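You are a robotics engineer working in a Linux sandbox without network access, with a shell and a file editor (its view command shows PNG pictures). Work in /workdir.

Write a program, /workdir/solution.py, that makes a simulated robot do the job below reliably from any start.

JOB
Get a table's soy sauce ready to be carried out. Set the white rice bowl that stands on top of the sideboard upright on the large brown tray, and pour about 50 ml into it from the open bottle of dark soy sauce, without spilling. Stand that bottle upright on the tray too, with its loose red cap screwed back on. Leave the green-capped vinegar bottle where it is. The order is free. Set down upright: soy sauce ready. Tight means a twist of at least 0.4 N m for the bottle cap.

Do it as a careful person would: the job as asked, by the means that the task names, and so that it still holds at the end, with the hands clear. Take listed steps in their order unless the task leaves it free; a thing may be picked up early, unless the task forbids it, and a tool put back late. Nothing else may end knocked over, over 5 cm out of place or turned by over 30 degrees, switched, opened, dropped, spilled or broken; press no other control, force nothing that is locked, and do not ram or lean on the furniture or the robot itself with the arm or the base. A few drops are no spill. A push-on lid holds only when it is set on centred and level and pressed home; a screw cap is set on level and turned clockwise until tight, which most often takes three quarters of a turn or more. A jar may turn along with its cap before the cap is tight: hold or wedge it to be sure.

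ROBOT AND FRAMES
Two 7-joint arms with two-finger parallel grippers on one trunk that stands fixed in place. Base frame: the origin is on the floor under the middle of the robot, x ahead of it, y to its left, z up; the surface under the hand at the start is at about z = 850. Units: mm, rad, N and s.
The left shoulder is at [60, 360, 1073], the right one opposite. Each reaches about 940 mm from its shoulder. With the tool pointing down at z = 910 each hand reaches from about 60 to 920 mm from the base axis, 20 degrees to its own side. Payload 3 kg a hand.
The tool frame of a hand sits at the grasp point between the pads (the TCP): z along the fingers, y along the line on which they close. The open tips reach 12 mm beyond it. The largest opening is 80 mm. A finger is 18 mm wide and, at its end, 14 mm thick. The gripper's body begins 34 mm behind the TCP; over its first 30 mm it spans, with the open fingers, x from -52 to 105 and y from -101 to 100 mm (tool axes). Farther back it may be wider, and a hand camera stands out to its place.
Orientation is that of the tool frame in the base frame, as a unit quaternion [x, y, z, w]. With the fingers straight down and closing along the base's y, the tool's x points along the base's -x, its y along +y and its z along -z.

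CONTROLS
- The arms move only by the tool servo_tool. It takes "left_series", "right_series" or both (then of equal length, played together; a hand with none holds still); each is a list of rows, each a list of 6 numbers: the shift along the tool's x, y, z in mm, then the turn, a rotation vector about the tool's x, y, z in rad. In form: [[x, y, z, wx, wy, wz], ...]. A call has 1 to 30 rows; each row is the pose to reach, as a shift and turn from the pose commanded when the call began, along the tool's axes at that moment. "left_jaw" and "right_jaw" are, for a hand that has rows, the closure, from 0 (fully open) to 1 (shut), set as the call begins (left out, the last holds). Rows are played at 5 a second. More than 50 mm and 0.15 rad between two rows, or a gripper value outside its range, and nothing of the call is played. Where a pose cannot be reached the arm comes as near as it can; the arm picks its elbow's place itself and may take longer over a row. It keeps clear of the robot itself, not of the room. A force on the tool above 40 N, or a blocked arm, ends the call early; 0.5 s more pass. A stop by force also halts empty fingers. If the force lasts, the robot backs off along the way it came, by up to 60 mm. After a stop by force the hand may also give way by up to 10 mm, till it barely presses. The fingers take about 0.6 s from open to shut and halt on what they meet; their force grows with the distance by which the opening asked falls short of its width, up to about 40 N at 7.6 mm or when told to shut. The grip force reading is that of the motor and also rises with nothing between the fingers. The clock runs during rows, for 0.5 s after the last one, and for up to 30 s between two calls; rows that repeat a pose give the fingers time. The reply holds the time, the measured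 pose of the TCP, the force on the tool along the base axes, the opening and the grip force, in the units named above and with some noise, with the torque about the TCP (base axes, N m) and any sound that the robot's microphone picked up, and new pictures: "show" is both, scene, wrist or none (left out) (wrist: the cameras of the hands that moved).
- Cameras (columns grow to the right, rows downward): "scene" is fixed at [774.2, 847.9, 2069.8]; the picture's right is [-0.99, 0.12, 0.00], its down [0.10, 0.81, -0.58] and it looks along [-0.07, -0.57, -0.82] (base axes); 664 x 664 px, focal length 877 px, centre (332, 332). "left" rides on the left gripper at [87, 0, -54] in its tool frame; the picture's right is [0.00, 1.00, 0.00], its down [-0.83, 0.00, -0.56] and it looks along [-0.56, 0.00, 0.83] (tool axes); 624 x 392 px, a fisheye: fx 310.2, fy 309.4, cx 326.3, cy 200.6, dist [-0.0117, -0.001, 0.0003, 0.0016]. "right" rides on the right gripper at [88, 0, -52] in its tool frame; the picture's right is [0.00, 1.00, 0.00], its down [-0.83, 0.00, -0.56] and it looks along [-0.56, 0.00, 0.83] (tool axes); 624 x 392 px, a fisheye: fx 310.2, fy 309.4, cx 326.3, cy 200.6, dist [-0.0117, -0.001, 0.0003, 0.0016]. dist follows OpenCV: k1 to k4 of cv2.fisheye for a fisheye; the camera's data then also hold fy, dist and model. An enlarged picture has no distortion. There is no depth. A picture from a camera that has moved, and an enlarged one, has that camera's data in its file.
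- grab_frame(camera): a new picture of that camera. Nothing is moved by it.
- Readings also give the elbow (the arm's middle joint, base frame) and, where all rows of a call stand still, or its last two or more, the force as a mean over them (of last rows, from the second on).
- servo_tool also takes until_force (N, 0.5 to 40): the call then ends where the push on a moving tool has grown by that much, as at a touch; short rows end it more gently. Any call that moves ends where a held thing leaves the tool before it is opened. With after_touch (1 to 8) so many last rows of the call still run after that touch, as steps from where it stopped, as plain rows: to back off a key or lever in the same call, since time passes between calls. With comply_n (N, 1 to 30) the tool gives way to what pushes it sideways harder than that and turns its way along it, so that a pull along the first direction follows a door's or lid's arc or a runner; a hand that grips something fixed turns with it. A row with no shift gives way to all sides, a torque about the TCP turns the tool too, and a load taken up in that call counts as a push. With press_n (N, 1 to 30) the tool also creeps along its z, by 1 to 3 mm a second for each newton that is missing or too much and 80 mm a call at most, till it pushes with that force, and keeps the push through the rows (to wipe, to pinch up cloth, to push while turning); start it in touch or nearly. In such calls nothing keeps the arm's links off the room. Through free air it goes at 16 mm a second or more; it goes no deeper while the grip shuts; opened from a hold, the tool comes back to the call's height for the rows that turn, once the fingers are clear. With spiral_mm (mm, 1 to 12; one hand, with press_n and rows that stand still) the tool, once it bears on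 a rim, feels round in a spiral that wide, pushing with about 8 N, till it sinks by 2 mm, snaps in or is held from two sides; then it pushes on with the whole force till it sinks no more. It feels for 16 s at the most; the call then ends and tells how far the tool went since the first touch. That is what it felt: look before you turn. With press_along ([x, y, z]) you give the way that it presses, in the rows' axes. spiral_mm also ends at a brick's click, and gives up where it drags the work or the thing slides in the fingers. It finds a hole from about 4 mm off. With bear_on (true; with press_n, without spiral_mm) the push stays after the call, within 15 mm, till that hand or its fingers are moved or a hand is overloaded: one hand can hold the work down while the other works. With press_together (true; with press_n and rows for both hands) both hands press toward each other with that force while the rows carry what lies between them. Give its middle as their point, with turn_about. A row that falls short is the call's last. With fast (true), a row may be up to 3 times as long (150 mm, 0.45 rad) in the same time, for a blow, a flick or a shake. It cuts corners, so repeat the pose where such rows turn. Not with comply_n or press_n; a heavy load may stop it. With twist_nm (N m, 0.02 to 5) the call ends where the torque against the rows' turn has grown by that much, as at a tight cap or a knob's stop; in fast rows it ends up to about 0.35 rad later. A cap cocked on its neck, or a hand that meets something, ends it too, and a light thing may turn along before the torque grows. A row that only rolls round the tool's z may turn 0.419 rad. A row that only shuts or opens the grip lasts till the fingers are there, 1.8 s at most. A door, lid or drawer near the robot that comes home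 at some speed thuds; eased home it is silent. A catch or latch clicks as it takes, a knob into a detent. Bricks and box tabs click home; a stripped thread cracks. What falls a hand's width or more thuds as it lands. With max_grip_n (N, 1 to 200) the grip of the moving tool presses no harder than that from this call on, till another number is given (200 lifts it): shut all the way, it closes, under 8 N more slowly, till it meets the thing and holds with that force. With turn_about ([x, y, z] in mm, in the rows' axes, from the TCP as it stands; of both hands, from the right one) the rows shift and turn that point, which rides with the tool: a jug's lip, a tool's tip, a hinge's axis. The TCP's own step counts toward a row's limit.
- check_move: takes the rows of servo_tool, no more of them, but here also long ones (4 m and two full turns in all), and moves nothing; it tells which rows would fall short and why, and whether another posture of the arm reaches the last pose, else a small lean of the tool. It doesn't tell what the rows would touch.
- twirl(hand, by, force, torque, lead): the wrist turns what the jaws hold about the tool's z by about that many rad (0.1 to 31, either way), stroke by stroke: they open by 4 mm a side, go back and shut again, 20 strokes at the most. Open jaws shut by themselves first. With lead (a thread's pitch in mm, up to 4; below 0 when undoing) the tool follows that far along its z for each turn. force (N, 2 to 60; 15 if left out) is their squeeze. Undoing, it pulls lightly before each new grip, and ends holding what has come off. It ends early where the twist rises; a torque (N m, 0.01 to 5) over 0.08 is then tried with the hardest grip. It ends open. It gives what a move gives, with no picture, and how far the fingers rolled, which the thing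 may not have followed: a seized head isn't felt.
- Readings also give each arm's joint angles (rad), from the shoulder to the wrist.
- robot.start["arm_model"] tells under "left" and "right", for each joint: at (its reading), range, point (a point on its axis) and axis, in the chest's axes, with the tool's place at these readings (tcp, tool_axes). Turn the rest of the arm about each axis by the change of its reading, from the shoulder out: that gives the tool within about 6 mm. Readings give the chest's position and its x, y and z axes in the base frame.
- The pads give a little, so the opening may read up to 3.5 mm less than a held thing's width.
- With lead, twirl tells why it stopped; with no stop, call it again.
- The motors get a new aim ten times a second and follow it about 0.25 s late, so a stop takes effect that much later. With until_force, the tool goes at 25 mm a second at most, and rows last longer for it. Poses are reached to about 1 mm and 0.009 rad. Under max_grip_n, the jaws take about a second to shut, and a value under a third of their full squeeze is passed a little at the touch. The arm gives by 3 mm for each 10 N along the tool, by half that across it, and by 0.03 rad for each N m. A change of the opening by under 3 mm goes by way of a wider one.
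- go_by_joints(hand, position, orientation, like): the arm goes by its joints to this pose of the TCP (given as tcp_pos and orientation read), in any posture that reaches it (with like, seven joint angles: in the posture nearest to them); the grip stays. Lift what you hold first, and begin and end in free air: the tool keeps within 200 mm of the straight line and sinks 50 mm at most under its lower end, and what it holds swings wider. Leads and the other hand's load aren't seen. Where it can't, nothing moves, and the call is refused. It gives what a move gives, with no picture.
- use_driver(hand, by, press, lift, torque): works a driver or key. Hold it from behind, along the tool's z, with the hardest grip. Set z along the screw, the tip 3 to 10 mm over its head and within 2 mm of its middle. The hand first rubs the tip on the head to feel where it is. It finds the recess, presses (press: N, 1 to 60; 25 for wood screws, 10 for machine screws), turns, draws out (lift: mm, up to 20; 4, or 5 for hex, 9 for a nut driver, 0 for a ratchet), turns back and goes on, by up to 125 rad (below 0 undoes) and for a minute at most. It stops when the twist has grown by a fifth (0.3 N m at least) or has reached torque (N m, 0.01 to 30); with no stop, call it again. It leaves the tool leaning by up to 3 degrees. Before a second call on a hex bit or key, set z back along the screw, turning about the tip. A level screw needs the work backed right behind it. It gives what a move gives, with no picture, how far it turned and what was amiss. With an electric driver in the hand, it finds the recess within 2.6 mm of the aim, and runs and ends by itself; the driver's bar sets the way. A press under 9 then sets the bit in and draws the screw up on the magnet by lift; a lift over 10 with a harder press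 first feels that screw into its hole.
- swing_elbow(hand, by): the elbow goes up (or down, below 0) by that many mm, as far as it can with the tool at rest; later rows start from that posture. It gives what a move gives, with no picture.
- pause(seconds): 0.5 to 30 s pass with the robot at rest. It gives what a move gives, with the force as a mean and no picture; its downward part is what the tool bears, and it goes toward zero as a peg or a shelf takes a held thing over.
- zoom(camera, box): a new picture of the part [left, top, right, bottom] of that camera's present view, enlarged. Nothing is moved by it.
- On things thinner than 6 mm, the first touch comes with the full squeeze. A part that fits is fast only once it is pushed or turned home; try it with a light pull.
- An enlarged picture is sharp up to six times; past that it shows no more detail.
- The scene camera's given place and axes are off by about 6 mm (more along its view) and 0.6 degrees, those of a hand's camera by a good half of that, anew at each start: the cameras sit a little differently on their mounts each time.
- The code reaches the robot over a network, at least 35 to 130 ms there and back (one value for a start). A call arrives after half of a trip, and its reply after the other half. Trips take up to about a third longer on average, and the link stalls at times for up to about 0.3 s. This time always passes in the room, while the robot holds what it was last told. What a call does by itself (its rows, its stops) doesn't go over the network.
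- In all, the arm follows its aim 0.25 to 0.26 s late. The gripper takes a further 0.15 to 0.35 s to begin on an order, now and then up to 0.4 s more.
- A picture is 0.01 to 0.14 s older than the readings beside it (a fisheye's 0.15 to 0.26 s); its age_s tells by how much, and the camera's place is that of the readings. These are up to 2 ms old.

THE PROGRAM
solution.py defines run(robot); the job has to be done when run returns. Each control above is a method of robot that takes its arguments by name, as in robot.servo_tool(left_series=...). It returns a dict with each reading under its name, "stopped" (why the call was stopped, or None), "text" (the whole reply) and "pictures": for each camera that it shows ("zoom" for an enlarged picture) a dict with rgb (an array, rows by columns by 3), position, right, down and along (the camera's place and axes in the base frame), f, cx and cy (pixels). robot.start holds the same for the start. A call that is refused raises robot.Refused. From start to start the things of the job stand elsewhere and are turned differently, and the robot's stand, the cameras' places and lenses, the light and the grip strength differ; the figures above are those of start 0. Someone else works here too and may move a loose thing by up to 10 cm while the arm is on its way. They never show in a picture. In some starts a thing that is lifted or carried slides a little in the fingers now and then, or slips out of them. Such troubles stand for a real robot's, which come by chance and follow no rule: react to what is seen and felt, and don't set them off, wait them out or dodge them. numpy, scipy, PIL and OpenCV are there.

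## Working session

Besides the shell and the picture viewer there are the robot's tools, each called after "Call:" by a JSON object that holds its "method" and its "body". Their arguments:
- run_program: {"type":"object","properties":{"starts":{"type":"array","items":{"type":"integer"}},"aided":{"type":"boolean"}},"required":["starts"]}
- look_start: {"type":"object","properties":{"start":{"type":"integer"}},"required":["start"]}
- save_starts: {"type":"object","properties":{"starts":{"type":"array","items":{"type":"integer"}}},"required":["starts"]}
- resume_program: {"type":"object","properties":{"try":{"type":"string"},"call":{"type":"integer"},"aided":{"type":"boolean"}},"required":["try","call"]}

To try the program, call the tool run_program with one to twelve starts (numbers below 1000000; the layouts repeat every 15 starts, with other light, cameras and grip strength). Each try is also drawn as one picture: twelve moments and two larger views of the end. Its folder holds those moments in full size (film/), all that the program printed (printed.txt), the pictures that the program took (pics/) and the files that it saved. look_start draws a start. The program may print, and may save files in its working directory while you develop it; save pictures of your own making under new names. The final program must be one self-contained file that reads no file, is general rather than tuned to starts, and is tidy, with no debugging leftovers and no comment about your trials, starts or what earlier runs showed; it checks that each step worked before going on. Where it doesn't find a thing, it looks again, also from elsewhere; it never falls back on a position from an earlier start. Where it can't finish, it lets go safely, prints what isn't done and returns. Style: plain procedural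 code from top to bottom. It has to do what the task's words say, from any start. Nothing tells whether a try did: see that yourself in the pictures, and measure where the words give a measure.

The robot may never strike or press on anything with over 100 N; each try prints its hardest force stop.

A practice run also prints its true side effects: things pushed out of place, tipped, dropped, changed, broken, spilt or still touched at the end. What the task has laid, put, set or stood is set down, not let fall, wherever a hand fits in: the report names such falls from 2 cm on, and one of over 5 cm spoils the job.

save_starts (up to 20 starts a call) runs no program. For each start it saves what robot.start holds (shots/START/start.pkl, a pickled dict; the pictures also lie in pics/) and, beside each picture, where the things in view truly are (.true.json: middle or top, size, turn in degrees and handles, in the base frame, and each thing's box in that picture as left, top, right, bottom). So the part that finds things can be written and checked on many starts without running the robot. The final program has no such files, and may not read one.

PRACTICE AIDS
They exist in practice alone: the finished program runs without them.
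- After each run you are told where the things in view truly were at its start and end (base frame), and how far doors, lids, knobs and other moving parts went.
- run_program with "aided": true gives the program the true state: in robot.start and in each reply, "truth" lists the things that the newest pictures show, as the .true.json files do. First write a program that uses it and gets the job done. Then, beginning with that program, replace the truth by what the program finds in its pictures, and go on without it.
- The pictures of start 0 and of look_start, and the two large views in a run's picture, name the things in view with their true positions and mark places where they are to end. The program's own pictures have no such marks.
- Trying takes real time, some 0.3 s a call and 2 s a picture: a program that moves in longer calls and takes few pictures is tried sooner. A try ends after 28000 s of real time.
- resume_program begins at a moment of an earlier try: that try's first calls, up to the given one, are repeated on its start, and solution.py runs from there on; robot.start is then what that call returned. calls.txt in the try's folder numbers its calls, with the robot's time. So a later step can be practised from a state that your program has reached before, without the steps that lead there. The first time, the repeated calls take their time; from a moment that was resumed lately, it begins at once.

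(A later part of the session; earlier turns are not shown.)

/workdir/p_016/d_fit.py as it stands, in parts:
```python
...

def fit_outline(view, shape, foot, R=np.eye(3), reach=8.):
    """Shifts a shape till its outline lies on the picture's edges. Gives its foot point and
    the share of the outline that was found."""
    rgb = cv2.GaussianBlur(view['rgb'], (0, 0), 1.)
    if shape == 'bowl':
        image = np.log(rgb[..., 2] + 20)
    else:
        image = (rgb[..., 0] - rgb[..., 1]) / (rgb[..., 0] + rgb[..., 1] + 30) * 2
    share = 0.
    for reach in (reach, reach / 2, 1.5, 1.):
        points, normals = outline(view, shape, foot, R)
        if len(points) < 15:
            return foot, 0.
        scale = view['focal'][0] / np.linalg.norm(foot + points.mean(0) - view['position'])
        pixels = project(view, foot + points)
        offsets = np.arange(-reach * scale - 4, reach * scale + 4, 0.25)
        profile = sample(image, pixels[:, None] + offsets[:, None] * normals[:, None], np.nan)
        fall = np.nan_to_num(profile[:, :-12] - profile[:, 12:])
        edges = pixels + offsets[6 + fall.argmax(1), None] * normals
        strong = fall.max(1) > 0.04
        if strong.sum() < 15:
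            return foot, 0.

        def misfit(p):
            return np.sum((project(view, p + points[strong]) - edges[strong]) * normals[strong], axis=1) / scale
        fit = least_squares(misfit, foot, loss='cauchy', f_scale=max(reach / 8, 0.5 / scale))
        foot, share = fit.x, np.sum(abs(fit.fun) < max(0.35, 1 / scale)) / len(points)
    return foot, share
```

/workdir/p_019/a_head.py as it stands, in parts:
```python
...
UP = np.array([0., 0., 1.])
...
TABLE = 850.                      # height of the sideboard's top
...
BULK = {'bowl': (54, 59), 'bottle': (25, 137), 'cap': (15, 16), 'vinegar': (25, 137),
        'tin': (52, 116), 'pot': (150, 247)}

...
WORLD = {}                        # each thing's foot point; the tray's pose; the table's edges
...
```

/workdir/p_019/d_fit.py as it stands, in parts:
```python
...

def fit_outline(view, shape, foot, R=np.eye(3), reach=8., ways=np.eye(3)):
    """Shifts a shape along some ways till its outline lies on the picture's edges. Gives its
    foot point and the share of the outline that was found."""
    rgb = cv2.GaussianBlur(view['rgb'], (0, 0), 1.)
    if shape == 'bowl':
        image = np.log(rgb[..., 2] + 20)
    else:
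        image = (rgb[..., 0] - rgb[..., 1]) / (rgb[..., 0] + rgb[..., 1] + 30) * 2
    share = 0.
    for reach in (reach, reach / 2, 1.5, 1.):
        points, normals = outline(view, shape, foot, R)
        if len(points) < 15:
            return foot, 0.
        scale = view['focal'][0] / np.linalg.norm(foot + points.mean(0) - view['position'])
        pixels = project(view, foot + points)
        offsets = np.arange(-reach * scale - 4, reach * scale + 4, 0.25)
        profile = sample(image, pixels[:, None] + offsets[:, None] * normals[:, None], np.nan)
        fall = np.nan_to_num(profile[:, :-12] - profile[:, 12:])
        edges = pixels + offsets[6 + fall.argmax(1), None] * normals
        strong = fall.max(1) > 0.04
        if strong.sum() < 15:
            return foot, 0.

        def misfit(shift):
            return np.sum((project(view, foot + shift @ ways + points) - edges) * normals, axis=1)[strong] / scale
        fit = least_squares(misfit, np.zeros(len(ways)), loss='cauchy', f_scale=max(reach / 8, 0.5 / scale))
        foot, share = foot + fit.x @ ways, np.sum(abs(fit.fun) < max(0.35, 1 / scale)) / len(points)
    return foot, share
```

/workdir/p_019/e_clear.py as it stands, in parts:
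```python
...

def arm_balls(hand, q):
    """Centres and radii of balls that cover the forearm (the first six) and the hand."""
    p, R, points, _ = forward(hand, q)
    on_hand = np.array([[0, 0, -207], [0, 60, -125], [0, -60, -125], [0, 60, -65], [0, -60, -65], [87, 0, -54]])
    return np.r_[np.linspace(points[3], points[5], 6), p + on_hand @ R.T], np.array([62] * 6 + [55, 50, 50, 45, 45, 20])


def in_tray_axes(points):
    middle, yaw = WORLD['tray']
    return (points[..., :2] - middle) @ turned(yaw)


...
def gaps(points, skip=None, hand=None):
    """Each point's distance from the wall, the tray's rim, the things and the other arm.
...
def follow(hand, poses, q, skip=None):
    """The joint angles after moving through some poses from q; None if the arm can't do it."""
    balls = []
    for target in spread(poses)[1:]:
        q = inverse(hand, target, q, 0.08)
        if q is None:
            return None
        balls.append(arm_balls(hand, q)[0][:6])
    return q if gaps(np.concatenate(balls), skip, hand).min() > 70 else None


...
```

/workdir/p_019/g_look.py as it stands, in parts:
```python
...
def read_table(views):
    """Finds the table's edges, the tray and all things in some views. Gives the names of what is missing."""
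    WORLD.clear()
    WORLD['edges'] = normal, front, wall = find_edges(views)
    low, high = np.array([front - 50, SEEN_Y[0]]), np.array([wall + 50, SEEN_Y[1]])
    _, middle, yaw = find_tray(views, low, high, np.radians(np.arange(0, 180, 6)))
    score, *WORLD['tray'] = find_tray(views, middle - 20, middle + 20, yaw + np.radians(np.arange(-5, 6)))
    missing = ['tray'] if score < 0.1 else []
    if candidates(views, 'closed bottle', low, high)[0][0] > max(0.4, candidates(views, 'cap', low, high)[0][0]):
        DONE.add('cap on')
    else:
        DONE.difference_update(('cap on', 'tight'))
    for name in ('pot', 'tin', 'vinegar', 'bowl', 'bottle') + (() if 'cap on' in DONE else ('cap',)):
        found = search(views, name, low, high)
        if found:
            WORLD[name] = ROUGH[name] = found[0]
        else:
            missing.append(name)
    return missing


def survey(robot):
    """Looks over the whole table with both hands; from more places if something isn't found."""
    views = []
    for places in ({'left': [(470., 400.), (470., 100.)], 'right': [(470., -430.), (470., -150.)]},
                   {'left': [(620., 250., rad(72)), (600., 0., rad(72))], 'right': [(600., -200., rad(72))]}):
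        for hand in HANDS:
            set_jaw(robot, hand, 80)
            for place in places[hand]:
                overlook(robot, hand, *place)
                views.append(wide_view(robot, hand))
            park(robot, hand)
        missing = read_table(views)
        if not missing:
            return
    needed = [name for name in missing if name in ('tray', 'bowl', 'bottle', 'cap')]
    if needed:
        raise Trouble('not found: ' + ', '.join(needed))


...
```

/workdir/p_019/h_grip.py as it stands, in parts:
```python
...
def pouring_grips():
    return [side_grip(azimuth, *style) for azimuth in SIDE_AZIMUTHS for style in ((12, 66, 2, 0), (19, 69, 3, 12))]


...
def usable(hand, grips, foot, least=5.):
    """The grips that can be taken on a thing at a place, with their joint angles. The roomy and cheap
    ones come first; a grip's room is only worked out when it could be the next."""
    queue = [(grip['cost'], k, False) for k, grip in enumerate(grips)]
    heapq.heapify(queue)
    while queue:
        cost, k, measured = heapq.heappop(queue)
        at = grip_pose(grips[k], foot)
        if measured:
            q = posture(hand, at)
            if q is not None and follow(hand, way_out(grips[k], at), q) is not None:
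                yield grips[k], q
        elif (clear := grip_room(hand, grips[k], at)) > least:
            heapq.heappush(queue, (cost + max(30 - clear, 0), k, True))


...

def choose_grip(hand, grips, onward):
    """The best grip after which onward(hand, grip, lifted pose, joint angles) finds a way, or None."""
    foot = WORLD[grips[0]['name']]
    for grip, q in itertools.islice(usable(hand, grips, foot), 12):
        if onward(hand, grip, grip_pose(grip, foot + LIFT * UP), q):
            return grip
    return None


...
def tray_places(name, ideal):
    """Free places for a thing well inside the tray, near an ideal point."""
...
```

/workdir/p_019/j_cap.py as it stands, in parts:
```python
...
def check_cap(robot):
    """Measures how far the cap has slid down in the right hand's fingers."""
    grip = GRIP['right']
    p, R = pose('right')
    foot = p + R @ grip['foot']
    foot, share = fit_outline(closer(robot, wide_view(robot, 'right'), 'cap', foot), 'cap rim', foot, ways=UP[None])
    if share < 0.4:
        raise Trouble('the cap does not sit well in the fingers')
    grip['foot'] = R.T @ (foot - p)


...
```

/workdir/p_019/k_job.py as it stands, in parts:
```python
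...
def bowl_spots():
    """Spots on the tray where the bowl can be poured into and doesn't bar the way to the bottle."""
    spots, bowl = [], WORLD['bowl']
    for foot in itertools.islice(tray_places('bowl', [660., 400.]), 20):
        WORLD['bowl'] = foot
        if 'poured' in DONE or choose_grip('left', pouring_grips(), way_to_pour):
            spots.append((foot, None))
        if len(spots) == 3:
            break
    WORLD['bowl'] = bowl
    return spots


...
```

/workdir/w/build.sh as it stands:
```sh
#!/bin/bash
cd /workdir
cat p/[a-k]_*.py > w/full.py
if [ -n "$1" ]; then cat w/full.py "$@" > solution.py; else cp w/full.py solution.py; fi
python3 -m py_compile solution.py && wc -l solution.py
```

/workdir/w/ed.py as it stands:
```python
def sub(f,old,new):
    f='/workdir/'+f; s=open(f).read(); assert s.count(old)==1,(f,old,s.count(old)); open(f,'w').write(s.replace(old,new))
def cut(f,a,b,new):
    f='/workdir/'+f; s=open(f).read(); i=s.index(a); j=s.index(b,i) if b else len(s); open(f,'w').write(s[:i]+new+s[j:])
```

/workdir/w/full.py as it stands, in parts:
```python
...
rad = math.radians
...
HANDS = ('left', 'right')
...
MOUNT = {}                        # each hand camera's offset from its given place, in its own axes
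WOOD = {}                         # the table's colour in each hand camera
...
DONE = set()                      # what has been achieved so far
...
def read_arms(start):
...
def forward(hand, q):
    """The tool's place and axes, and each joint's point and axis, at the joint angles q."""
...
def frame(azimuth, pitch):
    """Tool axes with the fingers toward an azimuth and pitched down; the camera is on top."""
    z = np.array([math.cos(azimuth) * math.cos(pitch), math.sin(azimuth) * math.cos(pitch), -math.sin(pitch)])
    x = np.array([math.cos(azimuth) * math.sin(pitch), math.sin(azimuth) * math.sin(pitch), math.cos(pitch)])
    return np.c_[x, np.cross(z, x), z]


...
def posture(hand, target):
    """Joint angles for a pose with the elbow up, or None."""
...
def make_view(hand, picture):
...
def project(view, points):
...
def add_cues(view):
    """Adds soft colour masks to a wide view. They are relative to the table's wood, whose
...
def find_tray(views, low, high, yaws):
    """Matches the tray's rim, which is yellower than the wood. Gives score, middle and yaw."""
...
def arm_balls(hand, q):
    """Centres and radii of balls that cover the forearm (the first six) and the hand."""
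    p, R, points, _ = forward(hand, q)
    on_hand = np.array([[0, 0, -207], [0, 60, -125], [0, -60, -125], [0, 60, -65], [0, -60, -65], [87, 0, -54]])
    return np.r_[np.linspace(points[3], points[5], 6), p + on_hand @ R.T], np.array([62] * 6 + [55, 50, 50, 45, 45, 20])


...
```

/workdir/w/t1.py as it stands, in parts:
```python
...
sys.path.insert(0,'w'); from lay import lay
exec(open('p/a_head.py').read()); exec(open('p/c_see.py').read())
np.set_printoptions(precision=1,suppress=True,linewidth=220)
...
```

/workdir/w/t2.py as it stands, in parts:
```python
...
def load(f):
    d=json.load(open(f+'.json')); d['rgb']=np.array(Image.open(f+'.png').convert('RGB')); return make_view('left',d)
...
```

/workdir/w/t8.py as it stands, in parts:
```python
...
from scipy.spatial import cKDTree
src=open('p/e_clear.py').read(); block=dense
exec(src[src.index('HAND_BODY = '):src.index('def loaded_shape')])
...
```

```bash
cd /workdir; ls runs/020_start32/pics; python3 - <<'EOF'
from PIL import Image
import glob
fs=sorted(glob.glob('runs/020_start32/pics/*.png'))[-5:]
print(fs)
ims=[Image.open(f).convert('RGB') for f in fs]
ims=[i.resize((int(i.width*500/i.height),500)) for i in ims]
sel=[ims[0],ims[1],ims[-1]]
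W=sum(i.width for i in sel); o=Image.new('RGB',(W,500)); x=0
for i in sel: o.paste(i,(x,0)); x+=i.width
o=o.point(lambda v:min(255,int(255*(v/255)**0.7))); o.save('w/blk.png')
import pickle,numpy as np
s=pickle.load(open('shots/2/start.pkl','rb'))
for h in ('left','right'): print(h,np.round(s['arm_model'][h]['axis'],2).tolist(), s['arm_model'][h]['range'])
EOF
```

```text
145_scene.json
145_scene.png
146_zoom.json
146_zoom.png
147_left.json
147_left.png
149_left.json
149_left.png
150_zoom.json
150_zoom.png
['runs/020_start32/pics/145_scene.png', 'runs/020_start32/pics/146_zoom.png', 'runs/020_start32/pics/147_left.png', 'runs/020_start32/pics/149_left.png', 'runs/020_start32/pics/150_zoom.png']
left [[0.0, 0.0, -1.0], [0.04, 1.0, 0.0], [0.33, -0.01, -0.94], [0.11, 0.99, 0.03], [-0.98, 0.1, 0.18], [0.11, 0.99, 0.0], [0.0, 0.0, 1.0]] [[-2.86234, 2.86234], [-1.72788, 1.72788], [-2.86234, 2.86234], [0.10472, 3.03687], [-2.86234, 2.86234], [-0.57596, 3.12414], [-3.64774, 2.07694]]
right [[0.0, 0.0, 1.0], [-0.1, 1.0, 0.0], [0.0, 0.0, 1.0], [-0.16, 0.99, 0.0], [0.95, 0.16, -0.29], [-0.16, 0.99, -0.0], [0.0, -0.0, -1.0]] [[-2.86234, 2.86234], [-1.72788, 1.72788], [-2.86234, 2.86234], [0.10472, 3.03687], [-2.86234, 2.86234], [-0.57596, 3.12414], [-3.64774, 2.07694]]
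```

View /workdir/w/blk.png

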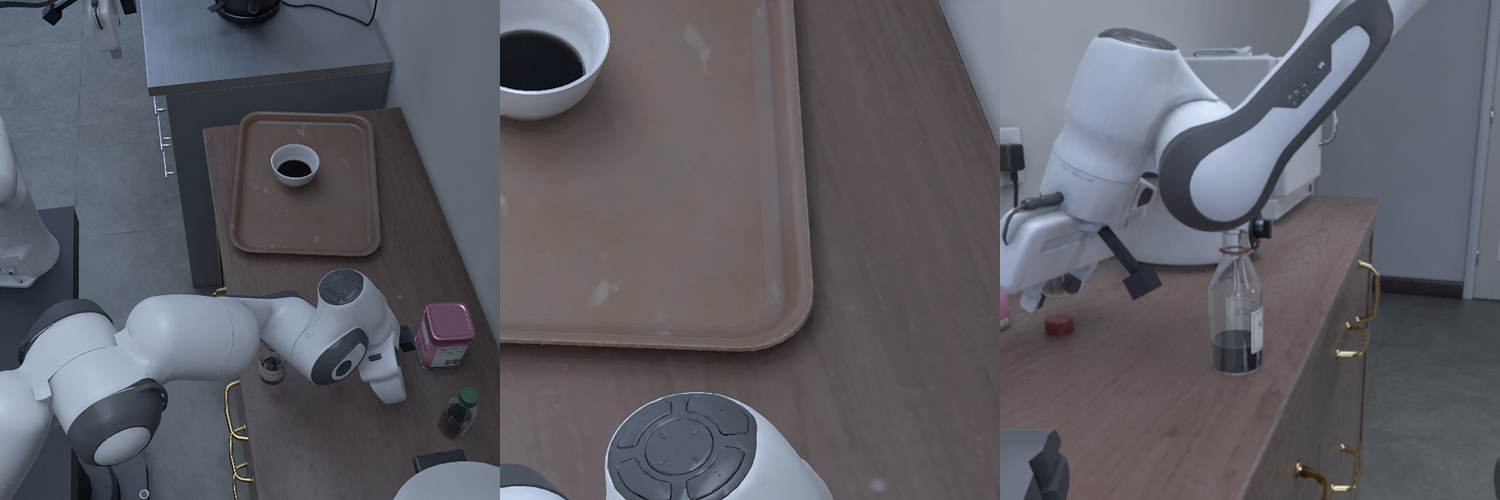

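```bash
cd /workdir && python3 - <<'EOF'
import pickle,json
from PIL import Image, ImageDraw
exec(open('w/full.py').read())
s=pickle.load(open('shots/2/start.pkl','rb')); read_arms(s); MOUNT.update(left=np.zeros(3),right=np.zeros(3),scene=np.zeros(3))
def draw(im,v,hand,q):
    d=ImageDraw.Draw(im); p,R,pts,ax=forward(hand,np.array(q))
    f=(pts[5]-pts[3]); f/=np.linalg.norm(f)
    print(hand,'a5',ax[4],f)
    for sgn,col in ((1,'red'),(-1,'cyan')):
        for c,r in ((pts[5]+sgn*75*ax[5],52),(pts[5]+sgn*80*ax[5]-70*f,45),(pts[5]+sgn*65*ax[5]-140*f,45)):
            u=project(v,c); rr=r*v['focal'][0]/np.linalg.norm(c-v['position']); d.ellipse([u[0]-rr,u[1]-rr,u[0]+rr,u[1]+rr],outline=col)
    for c,r in zip(*arm_balls(hand,np.array(q))):
        u=project(v,c); rr=r*v['focal'][0]/np.linalg.norm(c-v['position']); d.ellipse([u[0]-rr,u[1]-rr,u[0]+rr,u[1]+rr],outline='yellow')
v=make_view('scene',s['pictures']['scene']); im=Image.fromarray(v['rgb'].astype(np.uint8))
for h in HANDS: draw(im,v,h,s[h+'_joint angles'])
j=json.load(open('runs/020_start32/pics/150_zoom.json')); im2=Image.open('runs/020_start32/pics/150_zoom.png').convert('RGB'); j['rgb']=np.array(im2)
draw(im2,make_view('left',j),'right',[0.452, 0.7, -0.12, 1.637, -0.257, 0.419, 0.681])
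o=Image.new('RGB',(im.width+im2.width,max(im.height,im2.height))); o.paste(im,(0,0)); o.paste(im2,(im.width,0)); o.point(lambda v:min(255,int(255*(v/255)**0.7))).save('w/blk.png')
EOF
```

```text
left a5 [-0.97728746  0.10351189  0.18491759] [ 0.99352727 -0.1107059   0.0254511 ]
right a5 [ 0.94497061  0.15682417 -0.28711796] [ 0.98340723  0.16312665 -0.079372  ]
right a5 [ 0.69530936  0.20515539 -0.68880778] [ 0.81153706  0.2627083  -0.52191182]
```

View /workdir/w/blk.png

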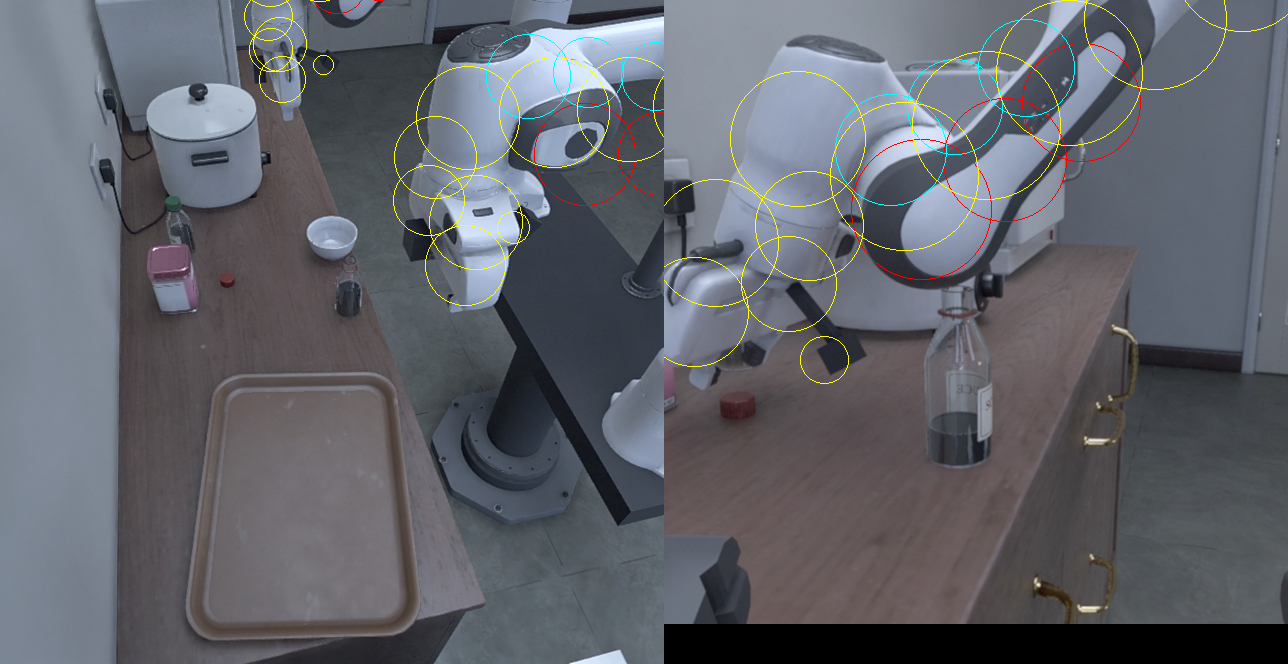

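```bash
cd /workdir && cat > w/ts.py <<'EOF'
import pickle,sys,glob,re,json,os
from PIL import Image
exec(open('w/full.py').read())
np.set_printoptions(precision=0,suppress=True,linewidth=200)
MOUNT.update(left=np.zeros(3),right=np.zeros(3))
def load(f,hand):
    j=json.load(open(f[:-3]+'json')); j['rgb']=np.array(Image.open(f).convert('RGB')); return add_cues(make_view(hand,j))
def surveys(d):
    fs=sorted(f for f in glob.glob(d+'/pics/*.png') if f.endswith(('left.png','right.png')) and '000_' not in f)
    hi=[f for f in fs if json.load(open(f[:-3]+'json'))['position'][2]>1280]
    return [hi[k:k+4] for k in range(0,len(hi)-3,4)]
if __name__=='__main__':
  for d in sorted(glob.glob('runs/019_*'))+sorted(glob.glob('runs/013_*')):
    WOOD.clear(); out=[]
    for S in surveys(d):
        views=[load(f,'left' if 'left' in f else 'right') for f in S]
        low,high=np.array([450,-600.]),np.array([1050,620.])
        _,m,y=find_tray(views,low,high,np.radians(np.arange(0,180,6)))
        s,m,y=find_tray(views,m-20,m+20,y+np.radians(np.arange(-5,6)))
        s2=find_tray(views,low,np.array([1050,m[1]-200]),np.radians(np.arange(0,180,6)))[0]
        out.append('%.3f/%.3f'%(s,s2))
    print(d[5:],out,flush=True)
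EOF
python3 w/ts.py; python3 - <<'EOF'
import pickle
exec(open('w/full.py').read())
s=pickle.load(open('shots/2/start.pkl','rb')); read_arms(s)
for x in (520,560,600,640):
  for pitch in (72,80,88):
    print(x,pitch,[posture(h,(np.array([x,y,1260.]),frame(math.pi,rad(pitch)))) is not None for h,y in (('left',450),('left',250),('left',0),('right',-50),('right',-250),('right',-450))])
EOF
```

```text
019_start30 ['0.191/0.048', '0.195/0.045']
019_start32 ['0.104/0.045', '0.093/0.048', '0.103/0.045', '0.099/0.046', '0.089/0.044']
019_start33 ['0.196/0.058', '0.181/0.053', '0.180/0.049']
019_start34 ['0.171/0.044', '0.172/0.040', '0.180/0.043', '0.178/0.049', '0.173/0.046']
019_start36 ['0.158/0.047', '0.165/0.056']
019_start37 ['0.186/0.044', '0.187/0.048']
019_start39 ['0.211/0.042', '0.205/0.043', '0.208/0.040']
019_start40 ['0.136/0.041', '0.131/0.043']
019_start41 ['0.171/0.047', '0.173/0.057', '0.174/0.054']
019_start42 ['0.168/0.049', '0.166/0.048']
019_start43 ['0.155/0.039', '0.147/0.039']
019_start44 ['0.148/0.044', '0.125/0.043']
013_start10 ['0.165/0.047']
013_start11 ['0.177/0.048']
013_start12 ['0.172/0.047']
013_start13 ['0.155/0.044']
013_start14 ['0.152/0.055']
013_start8 ['0.132/0.045']
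013_start9 ['0.187/0.048']
520 72 [True, True, True, True, True, True]
520 80 [True, True, True, True, True, True]
520 88 [True, True, True, True, True, True]
560 72 [True, True, True, True, True, True]
560 80 [True, True, True, True, True, True]
560 88 [True, True, True, True, True, True]
600 72 [True, True, False, False, True, True]
600 80 [True, True, True, True, True, True]
600 88 [True, True, True, True, True, True]
640 72 [True, True, False, False, True, True]
640 80 [True, True, False, False, True, True]
640 88 [True, True, True, True, True, True]
```

```bash
cd /workdir && cat > w/ts2.py <<'EOF'
import pickle,sys
sys.path.insert(0,'w'); from lay import lay
exec(open('w/full.py').read())
MOUNT.update(left=np.zeros(3),right=np.zeros(3))
out=[]
for n in range(int(sys.argv[1]),int(sys.argv[2])):
    s=pickle.load(open(f'shots/{n}/start.pkl','rb')); WOOD.clear()
    v=add_cues(make_view('left',s['pictures']['left']))
    t=list(lay(n%15)['canteen tray'].values())[0]; m=np.array(t['centre'][:2],float); y=rad(t['yaw'])
    sc,m2,y2=find_tray([v],m-20,m+20,y+np.radians(np.arange(-3,4)))
    out.append('%d:%.3f(%d)'%(n,sc,np.median(v['rgb'][100:250,200:450])))
print(' '.join(out))
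EOF
python3 w/ts2.py 0 60; nproc
```

```text
0:0.276(49) 1:0.296(44) 2:0.261(61) 3:0.284(57) 4:0.245(40) 5:0.299(51) 6:0.264(50) 7:0.297(42) 8:0.263(47) 9:0.296(46) 10:0.301(41) 11:0.273(46) 12:0.307(45) 13:0.258(51) 14:0.273(41) 15:0.279(50) 16:0.295(51) 17:0.268(52) 18:0.271(59) 19:0.259(43) 20:0.251(53) 21:0.299(50) 22:0.261(39) 23:0.254(47) 24:0.311(52) 25:0.303(43) 26:0.293(51) 27:0.243(36) 28:0.269(45) 29:0.295(44) 30:0.284(48) 31:0.292(45) 32:0.253(58) 33:0.282(51) 34:0.224(51) 35:0.246(47) 36:0.288(55) 37:0.301(54) 38:0.277(45) 39:0.297(55) 40:0.294(49) 41:0.278(45) 42:0.206(49) 43:0.244(48) 44:0.270(48) 45:0.305(56) 46:0.290(52) 47:0.257(60) 48:0.305(58) 49:0.215(45) 50:0.315(47) 51:0.301(47) 52:0.303(50) 53:0.235(46) 54:0.304(53) 55:0.303(47) 56:0.300(49) 57:0.271(58) 58:0.203(47) 59:0.291(46)
2
```

```bash
cd /workdir && cut -c1-330 runs/019_start33/printed.txt | sed -n '1,/pour_sauce/p' | grep -v "stopped: stopped"; echo; cut -c1-330 runs/019_start41/printed.txt | sed -n '/put_cap_on/,/tighten/p' | grep -v "stopped: stopped"; grep -h "Trying" runs/019_*/printed.txt | sort | uniq -c
```

```text
[14 t20 r48] table [] edges (np.float64(546.0), np.float64(1044.0)) tray [764. 232.] 1 err [-2.  0.] tilt 0 | bowl [ 671. -218.] err [-2.  3.] tilt; bottle [643.  12.] err [-3.  2.] tilt; cap [ 811. -108.] err [-2.  2.] tilt; vinegar [ 891. -229.] err [-2.  1.] tilt; tin [925. -78.] ; pot [ 815. -461.] 
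[14 t20 r48] == bring_bowl
[14 t20 r49] take left bowl az 180
[19 t34 r71] locate left bowl [ 673.7 -218.8  845.1] share 1.00 err [0.7 2.2] tilt 0
[21 t36 r77] locate left bowl [ 673.3 -219.8  844.6] share 0.88 err [0.3 1.2] tilt 0
[24 t41 r83] took left bowl w 4.1 F [-0.3, -0.4, 2.3]
Trying again: no place was found for the bowl.
[27 t53 r110] felt True foot [ 675.7 -171.2  851.4] F [0.2, 0.4, -1.0]
[30 t56 r118] locate left bowl [ 671.7 -168.4  846.1] share 0.90 err [-0.3  0.6] tilt 0
[45 t77 r159] table [] edges (np.float64(546.0), np.float64(1042.0)) tray [764. 232.] 1 err [-2.  0.] tilt 0 | bowl [ 671. -167.] err [-1.  2.] tilt; bottle [646.  12.] err [0. 2.] tilt 0; cap [ 814. -108.] err [1. 2.] tilt 0; vinegar [ 891. -229.] err [-2.  1.] tilt; tin [925. -75.] err [-3.  5.] tilt; pot [ 818. -461.] 
[45 t77 r159] == bring_bowl
[45 t77 r161] take left bowl az 225
[50 t89 r177] locate left bowl [ 672.3 -167.8  845.3] share 1.00 err [0.3 1.2] tilt 0
[52 t91 r183] locate left bowl [ 672.1 -168.2  845. ] share 0.88 err [0.1 0.8] tilt 0
[56 t97 r190] took left bowl w 4.1 F [0.7, 0.4, 3.1]
[60 t106 r209] tray_moved False
[62 t114 r224] felt True foot [677.6 259.1 854.6] F [-0.5, 0.6, -0.3]
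[65 t116 r233] locate left bowl [674.  262.5 849.1] share 0.90 err [-0.   1.5] tilt 0
[68 t122 r239] == pour_sauce

[97 t191 r943] == put_cap_on
[101 t195 r958] locate right bottle [563.1 -80.8 848.5] share 1.00 err [ 2.1 -0.8] tilt 0
[104 t201 r972] locate right bottle [559.8 -77.8 849.2] share 1.00 err [-1.2  2.2] tilt 0
[107 t205 r985] locate right bottle [562.2 -78.3 849.1] share 1.00 err [1.2 1.7] tilt 0
[107 t205 r985] mount right [ 2.3 -0.7 -1.7] [560.4 -80.4 850. ] err [-0.6 -0.4] tilt 0
Trying again: the cap cannot be gripped.
[121 t226 r1031] table [] edges (np.float64(496.0), np.float64(994.0)) tray [818. 332.] 86 err [ 3. -1.] tilt 0 | bowl [786. 403.] err [-6.  0.] tilt; bottle [560. -81.] err [-1. -1.] tilt; cap [ 794. -111.] err [-2. -1.] tilt; vinegar [ 877. -232.] err [ 1. -2.] tilt; tin [878. -81.] err [ 0. -1.] tilt; pot [ 768. -473.] 
[121 t226 r1031] == put_cap_on
[121 t226 r1031] take right cap az 205
[126 t237 r1052] locate right cap [ 795.4 -110.8  848.2] share 0.98 err [-0.6 -0.8] tilt 0
[129 t240 r1065] locate right cap [ 795.5 -110.7  849.3] share 1.00 err [-0.5 -0.7] tilt 0
[131 t244 r1070] took right cap w 28.5 F [0.4, -0.7, -0.2]
[136 t256 r1095] felt True foot [ 646.  -210.6  854.1] F [0.7, 0.1, 0.0]
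[140 t258 r1106] locate right cap [ 646.4 -210.5  849.3] share 1.00 err [-0.6 -0.5] tilt 0
[143 t264 r1114] == put_cap_on
[143 t264 r1114] take right cap az 250
[148 t269 r1128] locate right cap [ 646.3 -210.6  847.6] share 0.99 err [-0.7 -0.6] tilt 0
[151 t272 r1138] locate right cap [ 646.2 -210.7  849.8] share 0.93 err [-0.8 -0.7] tilt 0
[153 t276 r1143] took right cap w 29.0 F [-0.5, 0.3, -0.6]
[158 t282 r1162] locate right bottle [560.1 -80.5 849.8] share 1.00 err [-0.9 -0.5] tilt 0
[160 t282 r1169] seat right cap share 0.82 shift [ 0.   0.  -0.5] foot [ 560.9  -80.8 1012.1] est tilt 0.3 err [-0.1 -0.8] tilt 0 w 29.0
[162 t289 r1180] felt True foot [560.  -80.4 974. ] F [0.7, -0.1, 0.4]
[166 t291 r1189] locate right bottle [559.  -79.4 850.3] share 1.00 err [-0.  -0.4] tilt 0
[168 t295 r1194] == tighten_cap
      1 Trying again: no place was found for the bowl.
      2 Trying again: the bowl has been moved.
      1 Trying again: the cap cannot be gripped.
      2 Trying again: the cap does not sit well in the fingers.
      1 Trying again: the cap has to be gripped another way.
      2 Trying again: the right hand was stopped: stopped in row 3 (right hand): the arm was blocked (forearm on something outside); the commanded pose is now the measured one.
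      2 Trying again: the right hand was stopped: stopped in row 4 (right hand): the arm was blocked (forearm on something outside); the commanded pose is now the measured one.
```

```bash
cd /workdir && grep -H "JUMP" runs/01*/printed.txt | cut -c1-200; python3 - <<'EOF'
import json
t=json.load(open('shots/11/pics/000_scene.true.json'))
print(type(t), list(t)[:5])
L=t if isinstance(t,list) else [v for v in t.values() if isinstance(v,list)][0]
for o in L: print({k:v for k,v in o.items() if k not in ('box',)})
EOF
```

```text
runs/019_start34/printed.txt:[20 t32 r68]   JUMP bowl [627.0, -227.0, 879.0] -> [642.0, -139.0, 879.0] tilt 0
runs/019_start39/printed.txt:[21 t30 r68]   JUMP bowl [776.0, -176.0, 879.0] -> [719.0, -121.0, 879.0] tilt 0
<class 'dict'> ['time_s', 'things']
{'name': 'rice bowl', 'centre': [546.0, -241.0, 879.0], 'size': [107.0, 107.0, 59.0], 'yaw': 75.0, 'tilt': 0, 'foot_top_z': [850.0, 909.0]}
{'name': 'tray', 'top': [815.0, 333.0, 854.0], 'size': [370.0, 260.0], 'yaw': -94.0}
{'name': 'soy sauce bottle', 'centre': [545.0, 120.0, 916.0], 'size': [50.0, 50.0, 133.0], 'yaw': 163.0, 'tilt': 0, 'foot_top_z': [850.0, 983.0]}
{'name': 'canteen tray', 'centre': [815.0, 333.0, 861.0], 'size': [430.0, 320.0, 22.0], 'yaw': -94.0, 'tilt': 0, 'foot_top_z': [850.0, 872.0]}
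{'name': 'cooking pot lid', 'centre': [771.0, -470.0, 1065.0], 'size': [240.0, 236.0, 63.0], 'yaw': -90.0, 'tilt': 0, 'foot_top_z': [1033.0, 1096.0], 'handles': [[771.0, -470.0, 1088.0]]}
{'name': 'bottle cap', 'centre': [876.0, -230.0, 978.0], 'size': [30.0, 30.0, 16.0], 'yaw': 90.0, 'tilt': 0, 'foot_top_z': [970.0, 986.0]}
{'name': 'lid', 'centre': [878.0, -80.0, 957.0], 'size': [82.0, 82.0, 18.0], 'yaw': -95.0, 'tilt': 0, 'foot_top_z': [948.0, 966.0]}
```

```bash
cd /workdir && python3 - <<'EOF'
import sys; sys.path.insert(0,'w'); from ed import *
cut('p/e_clear.py','def arm_balls','def in_tray_axes','''def arm_balls(hand, q):
    """Centres and radii of balls that cover the forearm with its housing on the inner side (the first nine) and the hand."""
    p, R, points, axes = forward(hand, q)
    forearm = np.linspace(points[3], points[5], 6)
    housing = forearm[3:] + axes[5] * (70 if hand == 'right' else -70)
    on_hand = np.array([[0, 0, -207], [0, 60, -125], [0, -60, -125], [0, 60, -65], [0, -60, -65], [87, 0, -54]])
    return np.r_[forearm, housing, p + on_hand @ R.T], np.array([62] * 9 + [55, 50, 50, 45, 45, 20])


''')
sub('p/e_clear.py','''        balls.append(arm_balls(hand, q)[0][:6])
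    return q if gaps(np.concatenate(balls), skip, hand).min() > 70 else None''','''        balls += list(arm_balls(hand, q)[0][:9])
    balls = np.array(balls)
    return q if min(gaps(balls, skip, hand).min(), balls[:, 2].min() - TABLE) > 75 else None''')
sub('p/j_cap.py','''    """Measures how far the cap has slid down in the right hand's fingers."""''','''    """Measures by its lower rim how the cap sits in the right hand."""''')
sub('p/j_cap.py',"'cap rim', foot, ways=UP[None])\n    if share < 0.4:","'cap rim', foot)\n    if share < 0.6:")
sub('p/d_fit.py',"reach=8., ways=np.eye(3)):\n    \"\"\"Shifts a shape along some ways till","reach=8.):\n    \"\"\"Shifts a shape till")
sub('p/d_fit.py',"foot + shift @ ways + points","foot + shift + points")
sub('p/d_fit.py',"np.zeros(len(ways))","np.zeros(3)")
sub('p/d_fit.py',"foot + fit.x @ ways","foot + fit.x")
sub('p/g_look.py',"    score, *WORLD['tray'] = find_tray(views, middle - 20, middle + 20, yaw + np.radians(np.arange(-5, 6)))\n",
"""    score, *WORLD['tray'] = max((find_tray([view], middle - 20, middle + 20, yaw + np.radians(np.arange(-5, 6)))
                                 for view in views), key=lambda match: match[0])
""")
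sub('p/g_look.py',"{'left': [(620., 250., rad(72)), (600., 0., rad(72))], 'right': [(600., -200., rad(72))]}","{'left': [(570., 300., rad(75)), (570., 50., rad(75))], 'right': [(570., -200., rad(75))]}")
sub('p/a_head.py',"'tin': (52, 116)","'tin': (50, 116)")
EOF
cat w/ed.py; sed -n 5,12p p/e_clear.py >/dev/null; w/build.sh; cat > w/ts3.py <<'EOF'
import sys; sys.path.insert(0,'w'); from lay import lay
exec(open('w/ts.py').read().split("if __name__")[0])
for d in sorted(glob.glob('runs/019_*')):
    WOOD.clear(); out=[]; t=list(lay(int(d[-2:])%15)['canteen tray'].values())[0]
    for S in surveys(d)[:2]:
        views=[load(f,'left' if 'left' in f else 'right') for f in S]
        low,high=np.array([450,-600.]),np.array([1050,620.])
        _,m,y=find_tray(views,low,high,np.radians(np.arange(0,180,6)))
        out+=['%.2f%s%d'%(s,mm-t['centre'][:2],(math.degrees(yy)-t['yaw']+90)%180-90) for s,mm,yy in (find_tray([v],m-20,m+20,y+np.radians(np.arange(-5,6))) for v in views)]
    print(d[5:],*out,flush=True)
EOF
python3 w/ts3.py; export OMP_NUM_THREADS=1; (python3 w/mock.py 0 1 2 3 4 5 6 7 > w/m_a.txt &  python3 w/mock.py 8 9 10 11 12 13 14 > w/m_b.txt; wait); cat w/m_a.txt w/m_b.txt
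```

```text
def sub(f,old,new):
    f='/workdir/'+f; s=open(f).read(); assert s.count(old)==1,(f,old,s.count(old)); open(f,'w').write(s.replace(old,new))
def cut(f,a,b,new):
    f='/workdir/'+f; s=open(f).read(); i=s.index(a); j=s.index(b,i) if b else len(s); open(f,'w').write(s[:i]+new+s[j:])
1338 solution.py
019_start30 0.28[ 1. -2.]0 0.28[-3. -2.]0 0.07[  5. -10.]1 0.18[-7. -2.]0 0.28[ 1. -2.]0 0.28[-3. -2.]0 0.08[13. 14.]-3 0.18[-3. -2.]0
019_start32 0.27[2. 3.]0 0.18[ 6. -1.]-1 0.08[ 18. -17.]0 0.13[14. -9.]-1 0.27[2. 3.]0 0.18[ 6. -1.]-2 0.08[ 18. -17.]0 0.13[ 18. -13.]-1
019_start33 0.28[0. 4.]0 0.28[0. 0.]0 0.09[16. -8.]1 0.19[0. 0.]0 0.27[-4.  4.]0 0.27[0. 0.]0 0.08[16. -4.]1 0.19[ 0. -4.]0
019_start34 0.22[ 9. -6.]0 0.26[ 1. -6.]0 0.05[  5. -10.]0 0.18[ 1. -6.]-1 0.23[ 5. -6.]0 0.26[ 1. -6.]1 0.05[  9. -10.]-1 0.18[ 1. -2.]-1
019_start36 0.29[-6.  1.]0 0.26[-6. -3.]0 0.06[14. -3.]1 0.16[10. -3.]1 0.28[-6. -3.]0 0.25[-6. -3.]0 0.07[14. -3.]1 0.17[ 6. -3.]2
019_start37 0.28[ 2. -2.]0 0.29[ 2. -6.]0 0.05[ 14. -10.]2 0.17[  6. -10.]1 0.28[ 2. -2.]0 0.29[ 2. -6.]0 0.05[ 18. -10.]0 0.18[  6. -10.]1
019_start39 0.29[ 3. -2.]-1 0.28[-1. -2.]0 0.10[  7. -14.]0 0.23[ -1. -10.]0 0.28[-1. -2.]0 0.29[-1. -2.]0 0.09[  7. -14.]0 0.23[ -1. -10.]0
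019_start40 0.28[-10.  -1.]-1 0.26[-6. -1.]-1 0.06[-22. -13.]-3 0.08[ 6. -1.]2 0.28[-6. -1.]0 0.26[-2. -1.]-1 0.06[-22. -13.]-2 0.08[ 6. -1.]1
019_start41 0.27[3. 3.]0 0.22[ 7. -1.]-1 0.08[  7. -17.]0 0.15[ 3. -9.]0 0.27[ 3. -1.]0 0.23[ 7. -1.]-1 0.08[  7. -17.]0 0.15[ 7. -5.]0
019_start42 0.27[2. 1.]0 0.25[2. 1.]1 0.03[18. -3.]1 0.17[2. 1.]1 0.27[6. 1.]0 0.26[ 2. -3.]0 0.04[18.  5.]3 0.15[2. 5.]1
019_start43 0.26[ 8. -4.]0 0.25[ 8. -8.]0 0.07[  0. -20.]1 0.19[  0. -12.]1 0.25[ 8. -4.]0 0.25[ 8. -8.]0 0.06[  0. -20.]1 0.16[  0. -12.]1
019_start44 0.28[1. 4.]0 0.24[-3.  4.]0 0.07[17. -8.]0 0.14[9. 0.]-3 0.26[1. 8.]0 0.24[1. 4.]0 0.04[17. -4.]0 0.09[13.  0.]-4
0 ok  L bowl@599,-185 az180 p90 r110 | L bottle@774,-15 az-102 p12 r20 | R cap@835,-110 az220 p114 r17 | R cap@669,-250 az265 p90 r29 | L bottle@609,-119 az-57 p8 r36 | L bottle@609,-119 az220 p90 r153 | end [700. 300.] [690. 190.] t350 calls 178 cpu8 qm0.22 []
1 ok  R bowl@579,-394 az180 p90 r30 | L bowl@589,-80 az180 p90 r43 | L bottle@734,-139 az-65 p12 r31 | R cap@656,-160 az265 p90 r48 | L bottle@559,-279 az-80 p8 r37 | L bottle@559,-279 az175 p102 r96 | end [670. 330.] [650. 120.] t349 calls 178 cpu12 qm0.18 []
2 ok  L bowl@545,-153 az180 p90 r81 | L bottle@552,20 az-80 p12 r32 | R cap@778,-110 az205 p114 r22 | R cap@629,-210 az220 p90 r39 | L bottle@559,-19 az-80 p8 r17 | L bottle@559,-19 az220 p90 r192 | end [680. 400.] [660. 270.] t350 calls 177 cpu6 qm0.50 []
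3 ok  L bowl@673,-221 az195 p90 r35 | L bottle@646,10 az-57 p12 r5 | R cap@813,-110 az190 p102 r27 | R cap@759,-160 az205 p90 r29 | L bottle@609,-159 az-80 p8 r21 | L bottle@609,-159 az220 p90 r122 | end [680. 260.] [760. 170.] t353 calls 178 cpu11 qm0.36 []
4 ok  L bowl@627,-227 az180 p90 r88 | L bottle@820,-19 az-72 p12 r34 | R cap@733,-110 az115 p90 r40 | L bottle@609,-19 az-50 p8 r28 | L bottle@609,-19 az220 p90 r165 | end [680. 370.] [680. 250.] t326 calls 163 cpu5 qm0.20 []
5 ok  L bowl@526,-68 az180 p90 r82 | L bottle@751,147 az-35 p19 r24 | R cap@670,-23 az160 p90 r33 | L bottle@539,-99 az-80 p8 r38 | L bottle@539,-99 az220 p90 r109 | end [660. 400.] [610. 300.] t323 calls 162 cpu6 qm0.33 []
6 ok  L bowl@519,-293 az180 p90 r50 | L bottle@601,-60 az-80 p12 r37 | R cap@638,-160 az265 p90 r36 | L bottle@529,-49 az-65 p8 r37 | L bottle@529,-49 az220 p90 r173 | end [670. 400.] [680. 220.] t324 calls 163 cpu4 qm0.39 []
7 ok  L bowl@546,-191 az180 p90 r91 | L bottle@702,-36 az-102 p12 r31 | R cap@670,-129 az175 p90 r26 | L bottle@529,-69 az-72 p8 r39 | L bottle@529,-69 az220 p90 r158 | end [660. 400.] [680. 230.] t323 calls 162 cpu4 qm0.56 []
8 ok  L bowl@743,-74 az180 p90 r56 | L bottle@593,-117 az-80 p12 r59 | R cap@770,-160 az160 p90 r37 | L bottle@609,-79 az-57 p8 r26 | L bottle@609,-79 az220 p90 r186 | end [720. 400.] [690. 240.] t324 calls 162 cpu5 qm0.28 []
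9 ok  R bowl@776,-176 az105 p90 r26 | L bowl@590,-130 az165 p90 r66 | L bottle@689,-31 az-57 p19 r29 | R cap@794,-60 az190 p114 r13 | R cap@709,-150 az145 p90 r35 | L bottle@559,-139 az-80 p8 r20 | L bottle@559,-139 az220 p90 r99 | end [670. 270.] [640. 160.] t381 calls 192 cpu12 qm0.22 []
10 ok  L bowl@507,-152 az180 p90 r72 | L bottle@490,28 az-80 p12 r42 | R cap@670,-81 az145 p90 r40 | L bottle@519,-79 az-80 p8 r34 | L bottle@519,-79 az220 p90 r137 | end [670. 400.] [680. 260.] t327 calls 162 cpu4 qm0.45 []
11 ok  L bowl@546,-241 az180 p90 r121 | L bottle@545,120 az-72 p12 r34 | R cap@796,-110 az220 p114 r9 | R cap@649,-210 az205 p90 r30 | L bottle@559,-79 az-80 p8 r33 | L bottle@559,-79 az220 p90 r187 | end [780. 370.] [750. 220.] t354 calls 179 cpu6 qm0.48 []
12 ok  L bowl@666,-242 az225 p90 r33 | L bottle@645,-85 az-80 p12 r42 | R cap@720,-112 az160 p90 r32 | L bottle@559,-79 az-80 p8 r21 | L bottle@559,-79 az220 p90 r159 | end [680. 370.] [570. 250.] t326 calls 162 cpu5 qm0.51 []
13 ok  L bowl@546,-256 az180 p90 r111 | L bottle@767,-88 az-50 p12 r14 | R cap@685,-110 az115 p90 r39 | L bottle@559,-29 az-65 p8 r33 | L bottle@559,-29 az220 p90 r161 | end [680. 390.] [740. 240.] t329 calls 164 cpu6 qm0.37 []
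14 ok  L bowl@682,-231 az195 p90 r61 | L bottle@532,126 az-57 p12 r29 | R cap@749,-110 az175 p90 r26 | L bottle@559,-79 az-57 p8 r19 | L bottle@559,-79 az220 p90 r155 | end [720. 350.] [700. 140.] t322 calls 162 cpu5 qm0.20 []
```

```bash
cd /workdir && python3 - <<'EOF'
import sys; sys.path.insert(0,'w'); from ed import *
sub('p/h_grip.py','''def choose_grip(hand, grips, onward):''','''def choose_grip(hand, grips, onward, least=5.):''')
sub('p/h_grip.py','usable(hand, grips, foot), 12)','usable(hand, grips, foot, least), 12)')
sub('p/k_job.py','''    spots, bowl = [], WORLD['bowl']
    for foot in itertools.islice(tray_places('bowl', [660., 400.]), 20):
        WORLD['bowl'] = foot
        if 'poured' in DONE or choose_grip('left', pouring_grips(), way_to_pour):''','''    places = list(itertools.islice(tray_places('bowl', [660., 400.]), 20))
    spots, bowl = [], WORLD['bowl']
    for least, foot in itertools.product((16., 8.), places):
        WORLD['bowl'] = foot
        if 'poured' in DONE or choose_grip('left', pouring_grips(), way_to_pour, least):''')
EOF
w/build.sh; export OMP_NUM_THREADS=1; (python3 w/mock.py 3 13 1 > w/m_a.txt &  python3 w/mock.py 9 0 5 > w/m_b.txt; wait); cat w/m_a.txt w/m_b.txt
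```

```text
1339 solution.py
3 ok  L bowl@673,-221 az195 p90 r35 | L bottle@646,10 az-57 p12 r5 | R cap@813,-110 az190 p102 r27 | R cap@759,-160 az205 p90 r29 | L bottle@609,-159 az-80 p8 r21 | L bottle@609,-159 az220 p90 r122 | end [680. 260.] [760. 170.] t353 calls 178 cpu21 qm0.36 []
13 ok  L bowl@546,-256 az180 p90 r111 | L bottle@767,-88 az-50 p12 r14 | R cap@685,-110 az115 p90 r39 | L bottle@559,-29 az-65 p8 r33 | L bottle@559,-29 az220 p90 r161 | end [680. 390.] [740. 240.] t329 calls 164 cpu6 qm0.37 []
1 ok  R bowl@579,-394 az180 p90 r30 | L bowl@589,-80 az180 p90 r43 | L bottle@734,-139 az-65 p12 r31 | R cap@656,-160 az265 p90 r48 | L bottle@559,-279 az-80 p8 r37 | L bottle@559,-279 az175 p102 r96 | end [670. 330.] [650. 120.] t349 calls 178 cpu11 qm0.18 []
9 ok  R bowl@776,-176 az105 p90 r26 | L bowl@590,-130 az165 p90 r66 | L bottle@689,-31 az-57 p19 r29 | R cap@794,-60 az190 p114 r13 | R cap@709,-150 az145 p90 r35 | L bottle@559,-139 az-80 p8 r20 | L bottle@559,-139 az220 p90 r99 | end [670. 270.] [640. 160.] t381 calls 192 cpu14 qm0.22 []
0 ok  L bowl@599,-185 az180 p90 r110 | L bottle@774,-15 az-102 p12 r20 | R cap@835,-110 az220 p114 r17 | R cap@669,-250 az265 p90 r29 | L bottle@609,-119 az-57 p8 r36 | L bottle@609,-119 az220 p90 r153 | end [700. 300.] [690. 190.] t350 calls 178 cpu8 qm0.22 []
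5 ok  L bowl@526,-68 az180 p90 r82 | L bottle@751,147 az-35 p19 r24 | R cap@670,-23 az160 p90 r33 | L bottle@539,-99 az-80 p8 r38 | L bottle@539,-99 az220 p90 r109 | end [660. 400.] [610. 300.] t323 calls 162 cpu5 qm0.33 []
```

```bash
cd /workdir && python3 - <<'EOF'
import sys; sys.path.insert(0,'w'); from ed import *
sub('p/h_grip.py','(cost + max(30 - clear, 0), k, True)','(cost + np.interp(clear, [0, 12, 30], [54, 18, 0]), k, True)')
EOF
w/build.sh; export OMP_NUM_THREADS=1; (python3 w/mock.py 3 13 11 > w/m_a.txt &  python3 w/mock.py 9 0 2 > w/m_b.txt; wait); cat w/m_a.txt w/m_b.txt
```

```text
1339 solution.py
3 ok  L bowl@673,-221 az195 p90 r35 | L bottle@646,10 az-80 p19 r11 | R cap@813,-110 az190 p102 r27 | R cap@759,-160 az205 p90 r29 | L bottle@609,-159 az-80 p8 r21 | L bottle@609,-159 az220 p90 r122 | end [680. 260.] [760. 170.] t353 calls 178 cpu21 qm0.26 []
13 ok  L bowl@546,-256 az180 p90 r111 | L bottle@767,-88 az-50 p12 r14 | R cap@685,-110 az115 p90 r39 | L bottle@559,-29 az-65 p8 r33 | L bottle@559,-29 az220 p90 r161 | end [680. 390.] [740. 240.] t329 calls 164 cpu7 qm0.37 []
11 ok  L bowl@546,-241 az180 p90 r121 | L bottle@545,120 az-72 p12 r34 | R cap@796,-110 az220 p114 r9 | R cap@649,-210 az205 p90 r30 | L bottle@559,-79 az-80 p8 r33 | L bottle@559,-79 az220 p90 r187 | end [780. 370.] [750. 220.] t354 calls 179 cpu5 qm0.48 []
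9 ok  R bowl@776,-176 az105 p90 r26 | L bowl@590,-130 az165 p90 r66 | L bottle@689,-31 az-57 p19 r29 | R cap@794,-60 az190 p114 r13 | R cap@709,-150 az145 p90 r35 | L bottle@559,-139 az-80 p8 r20 | L bottle@559,-139 az220 p90 r99 | end [670. 270.] [640. 160.] t381 calls 192 cpu13 qm0.22 []
0 ok  L bowl@599,-185 az180 p90 r110 | L bottle@774,-15 az-102 p12 r20 | R cap@835,-110 az220 p114 r17 | R cap@669,-250 az265 p90 r29 | L bottle@609,-119 az-57 p8 r36 | L bottle@609,-119 az220 p90 r153 | end [700. 300.] [690. 190.] t350 calls 178 cpu8 qm0.22 []
2 ok  L bowl@545,-153 az180 p90 r81 | L bottle@552,20 az-80 p12 r32 | R cap@778,-110 az205 p114 r22 | R cap@629,-210 az220 p90 r39 | L bottle@559,-19 az-80 p8 r17 | L bottle@559,-19 az220 p90 r192 | end [680. 400.] [660. 270.] t350 calls 177 cpu7 qm0.50 []
```

```bash
cd /workdir && python3 - <<'EOF'
import pickle
exec(open('w/full.py').read())
np.set_printoptions(precision=2,suppress=True,linewidth=200)
s=pickle.load(open('shots/32/start.pkl','rb')); read_arms(s)
q=np.array([0.452, 0.7, -0.12, 1.637, -0.257, 0.419, 0.681]); t=forward('right',q)[:2]
q2=posture('right',t); print(q,q2); print((arm_balls('right',q2)[0]-arm_balls('right',q)[0])[:9])
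b=arm_balls('right',q)[0][:9]; print(np.hypot(np.maximum(np.linalg.norm(b[:,:2]-[560,-79],axis=1)-25,0),b[:,2]-987))
EOF
```

```text
[ 0.45  0.7  -0.12  1.64 -0.26  0.42  0.68] [ 0.45  0.7  -0.12  1.64 -0.26  0.42  0.68]
[[ 0.09 -0.24  0.03]
 [ 0.08 -0.22  0.03]
 [ 0.07 -0.19  0.03]
 [ 0.06 -0.16  0.03]
 [ 0.05 -0.13  0.03]
 [ 0.04 -0.1   0.03]
 [-0.01 -0.21 -0.  ]
 [-0.02 -0.18 -0.  ]
 [-0.03 -0.16 -0.  ]]
[395.42 321.53 250.23 184.11 129.03  98.36 160.31  95.8   52.03]
```

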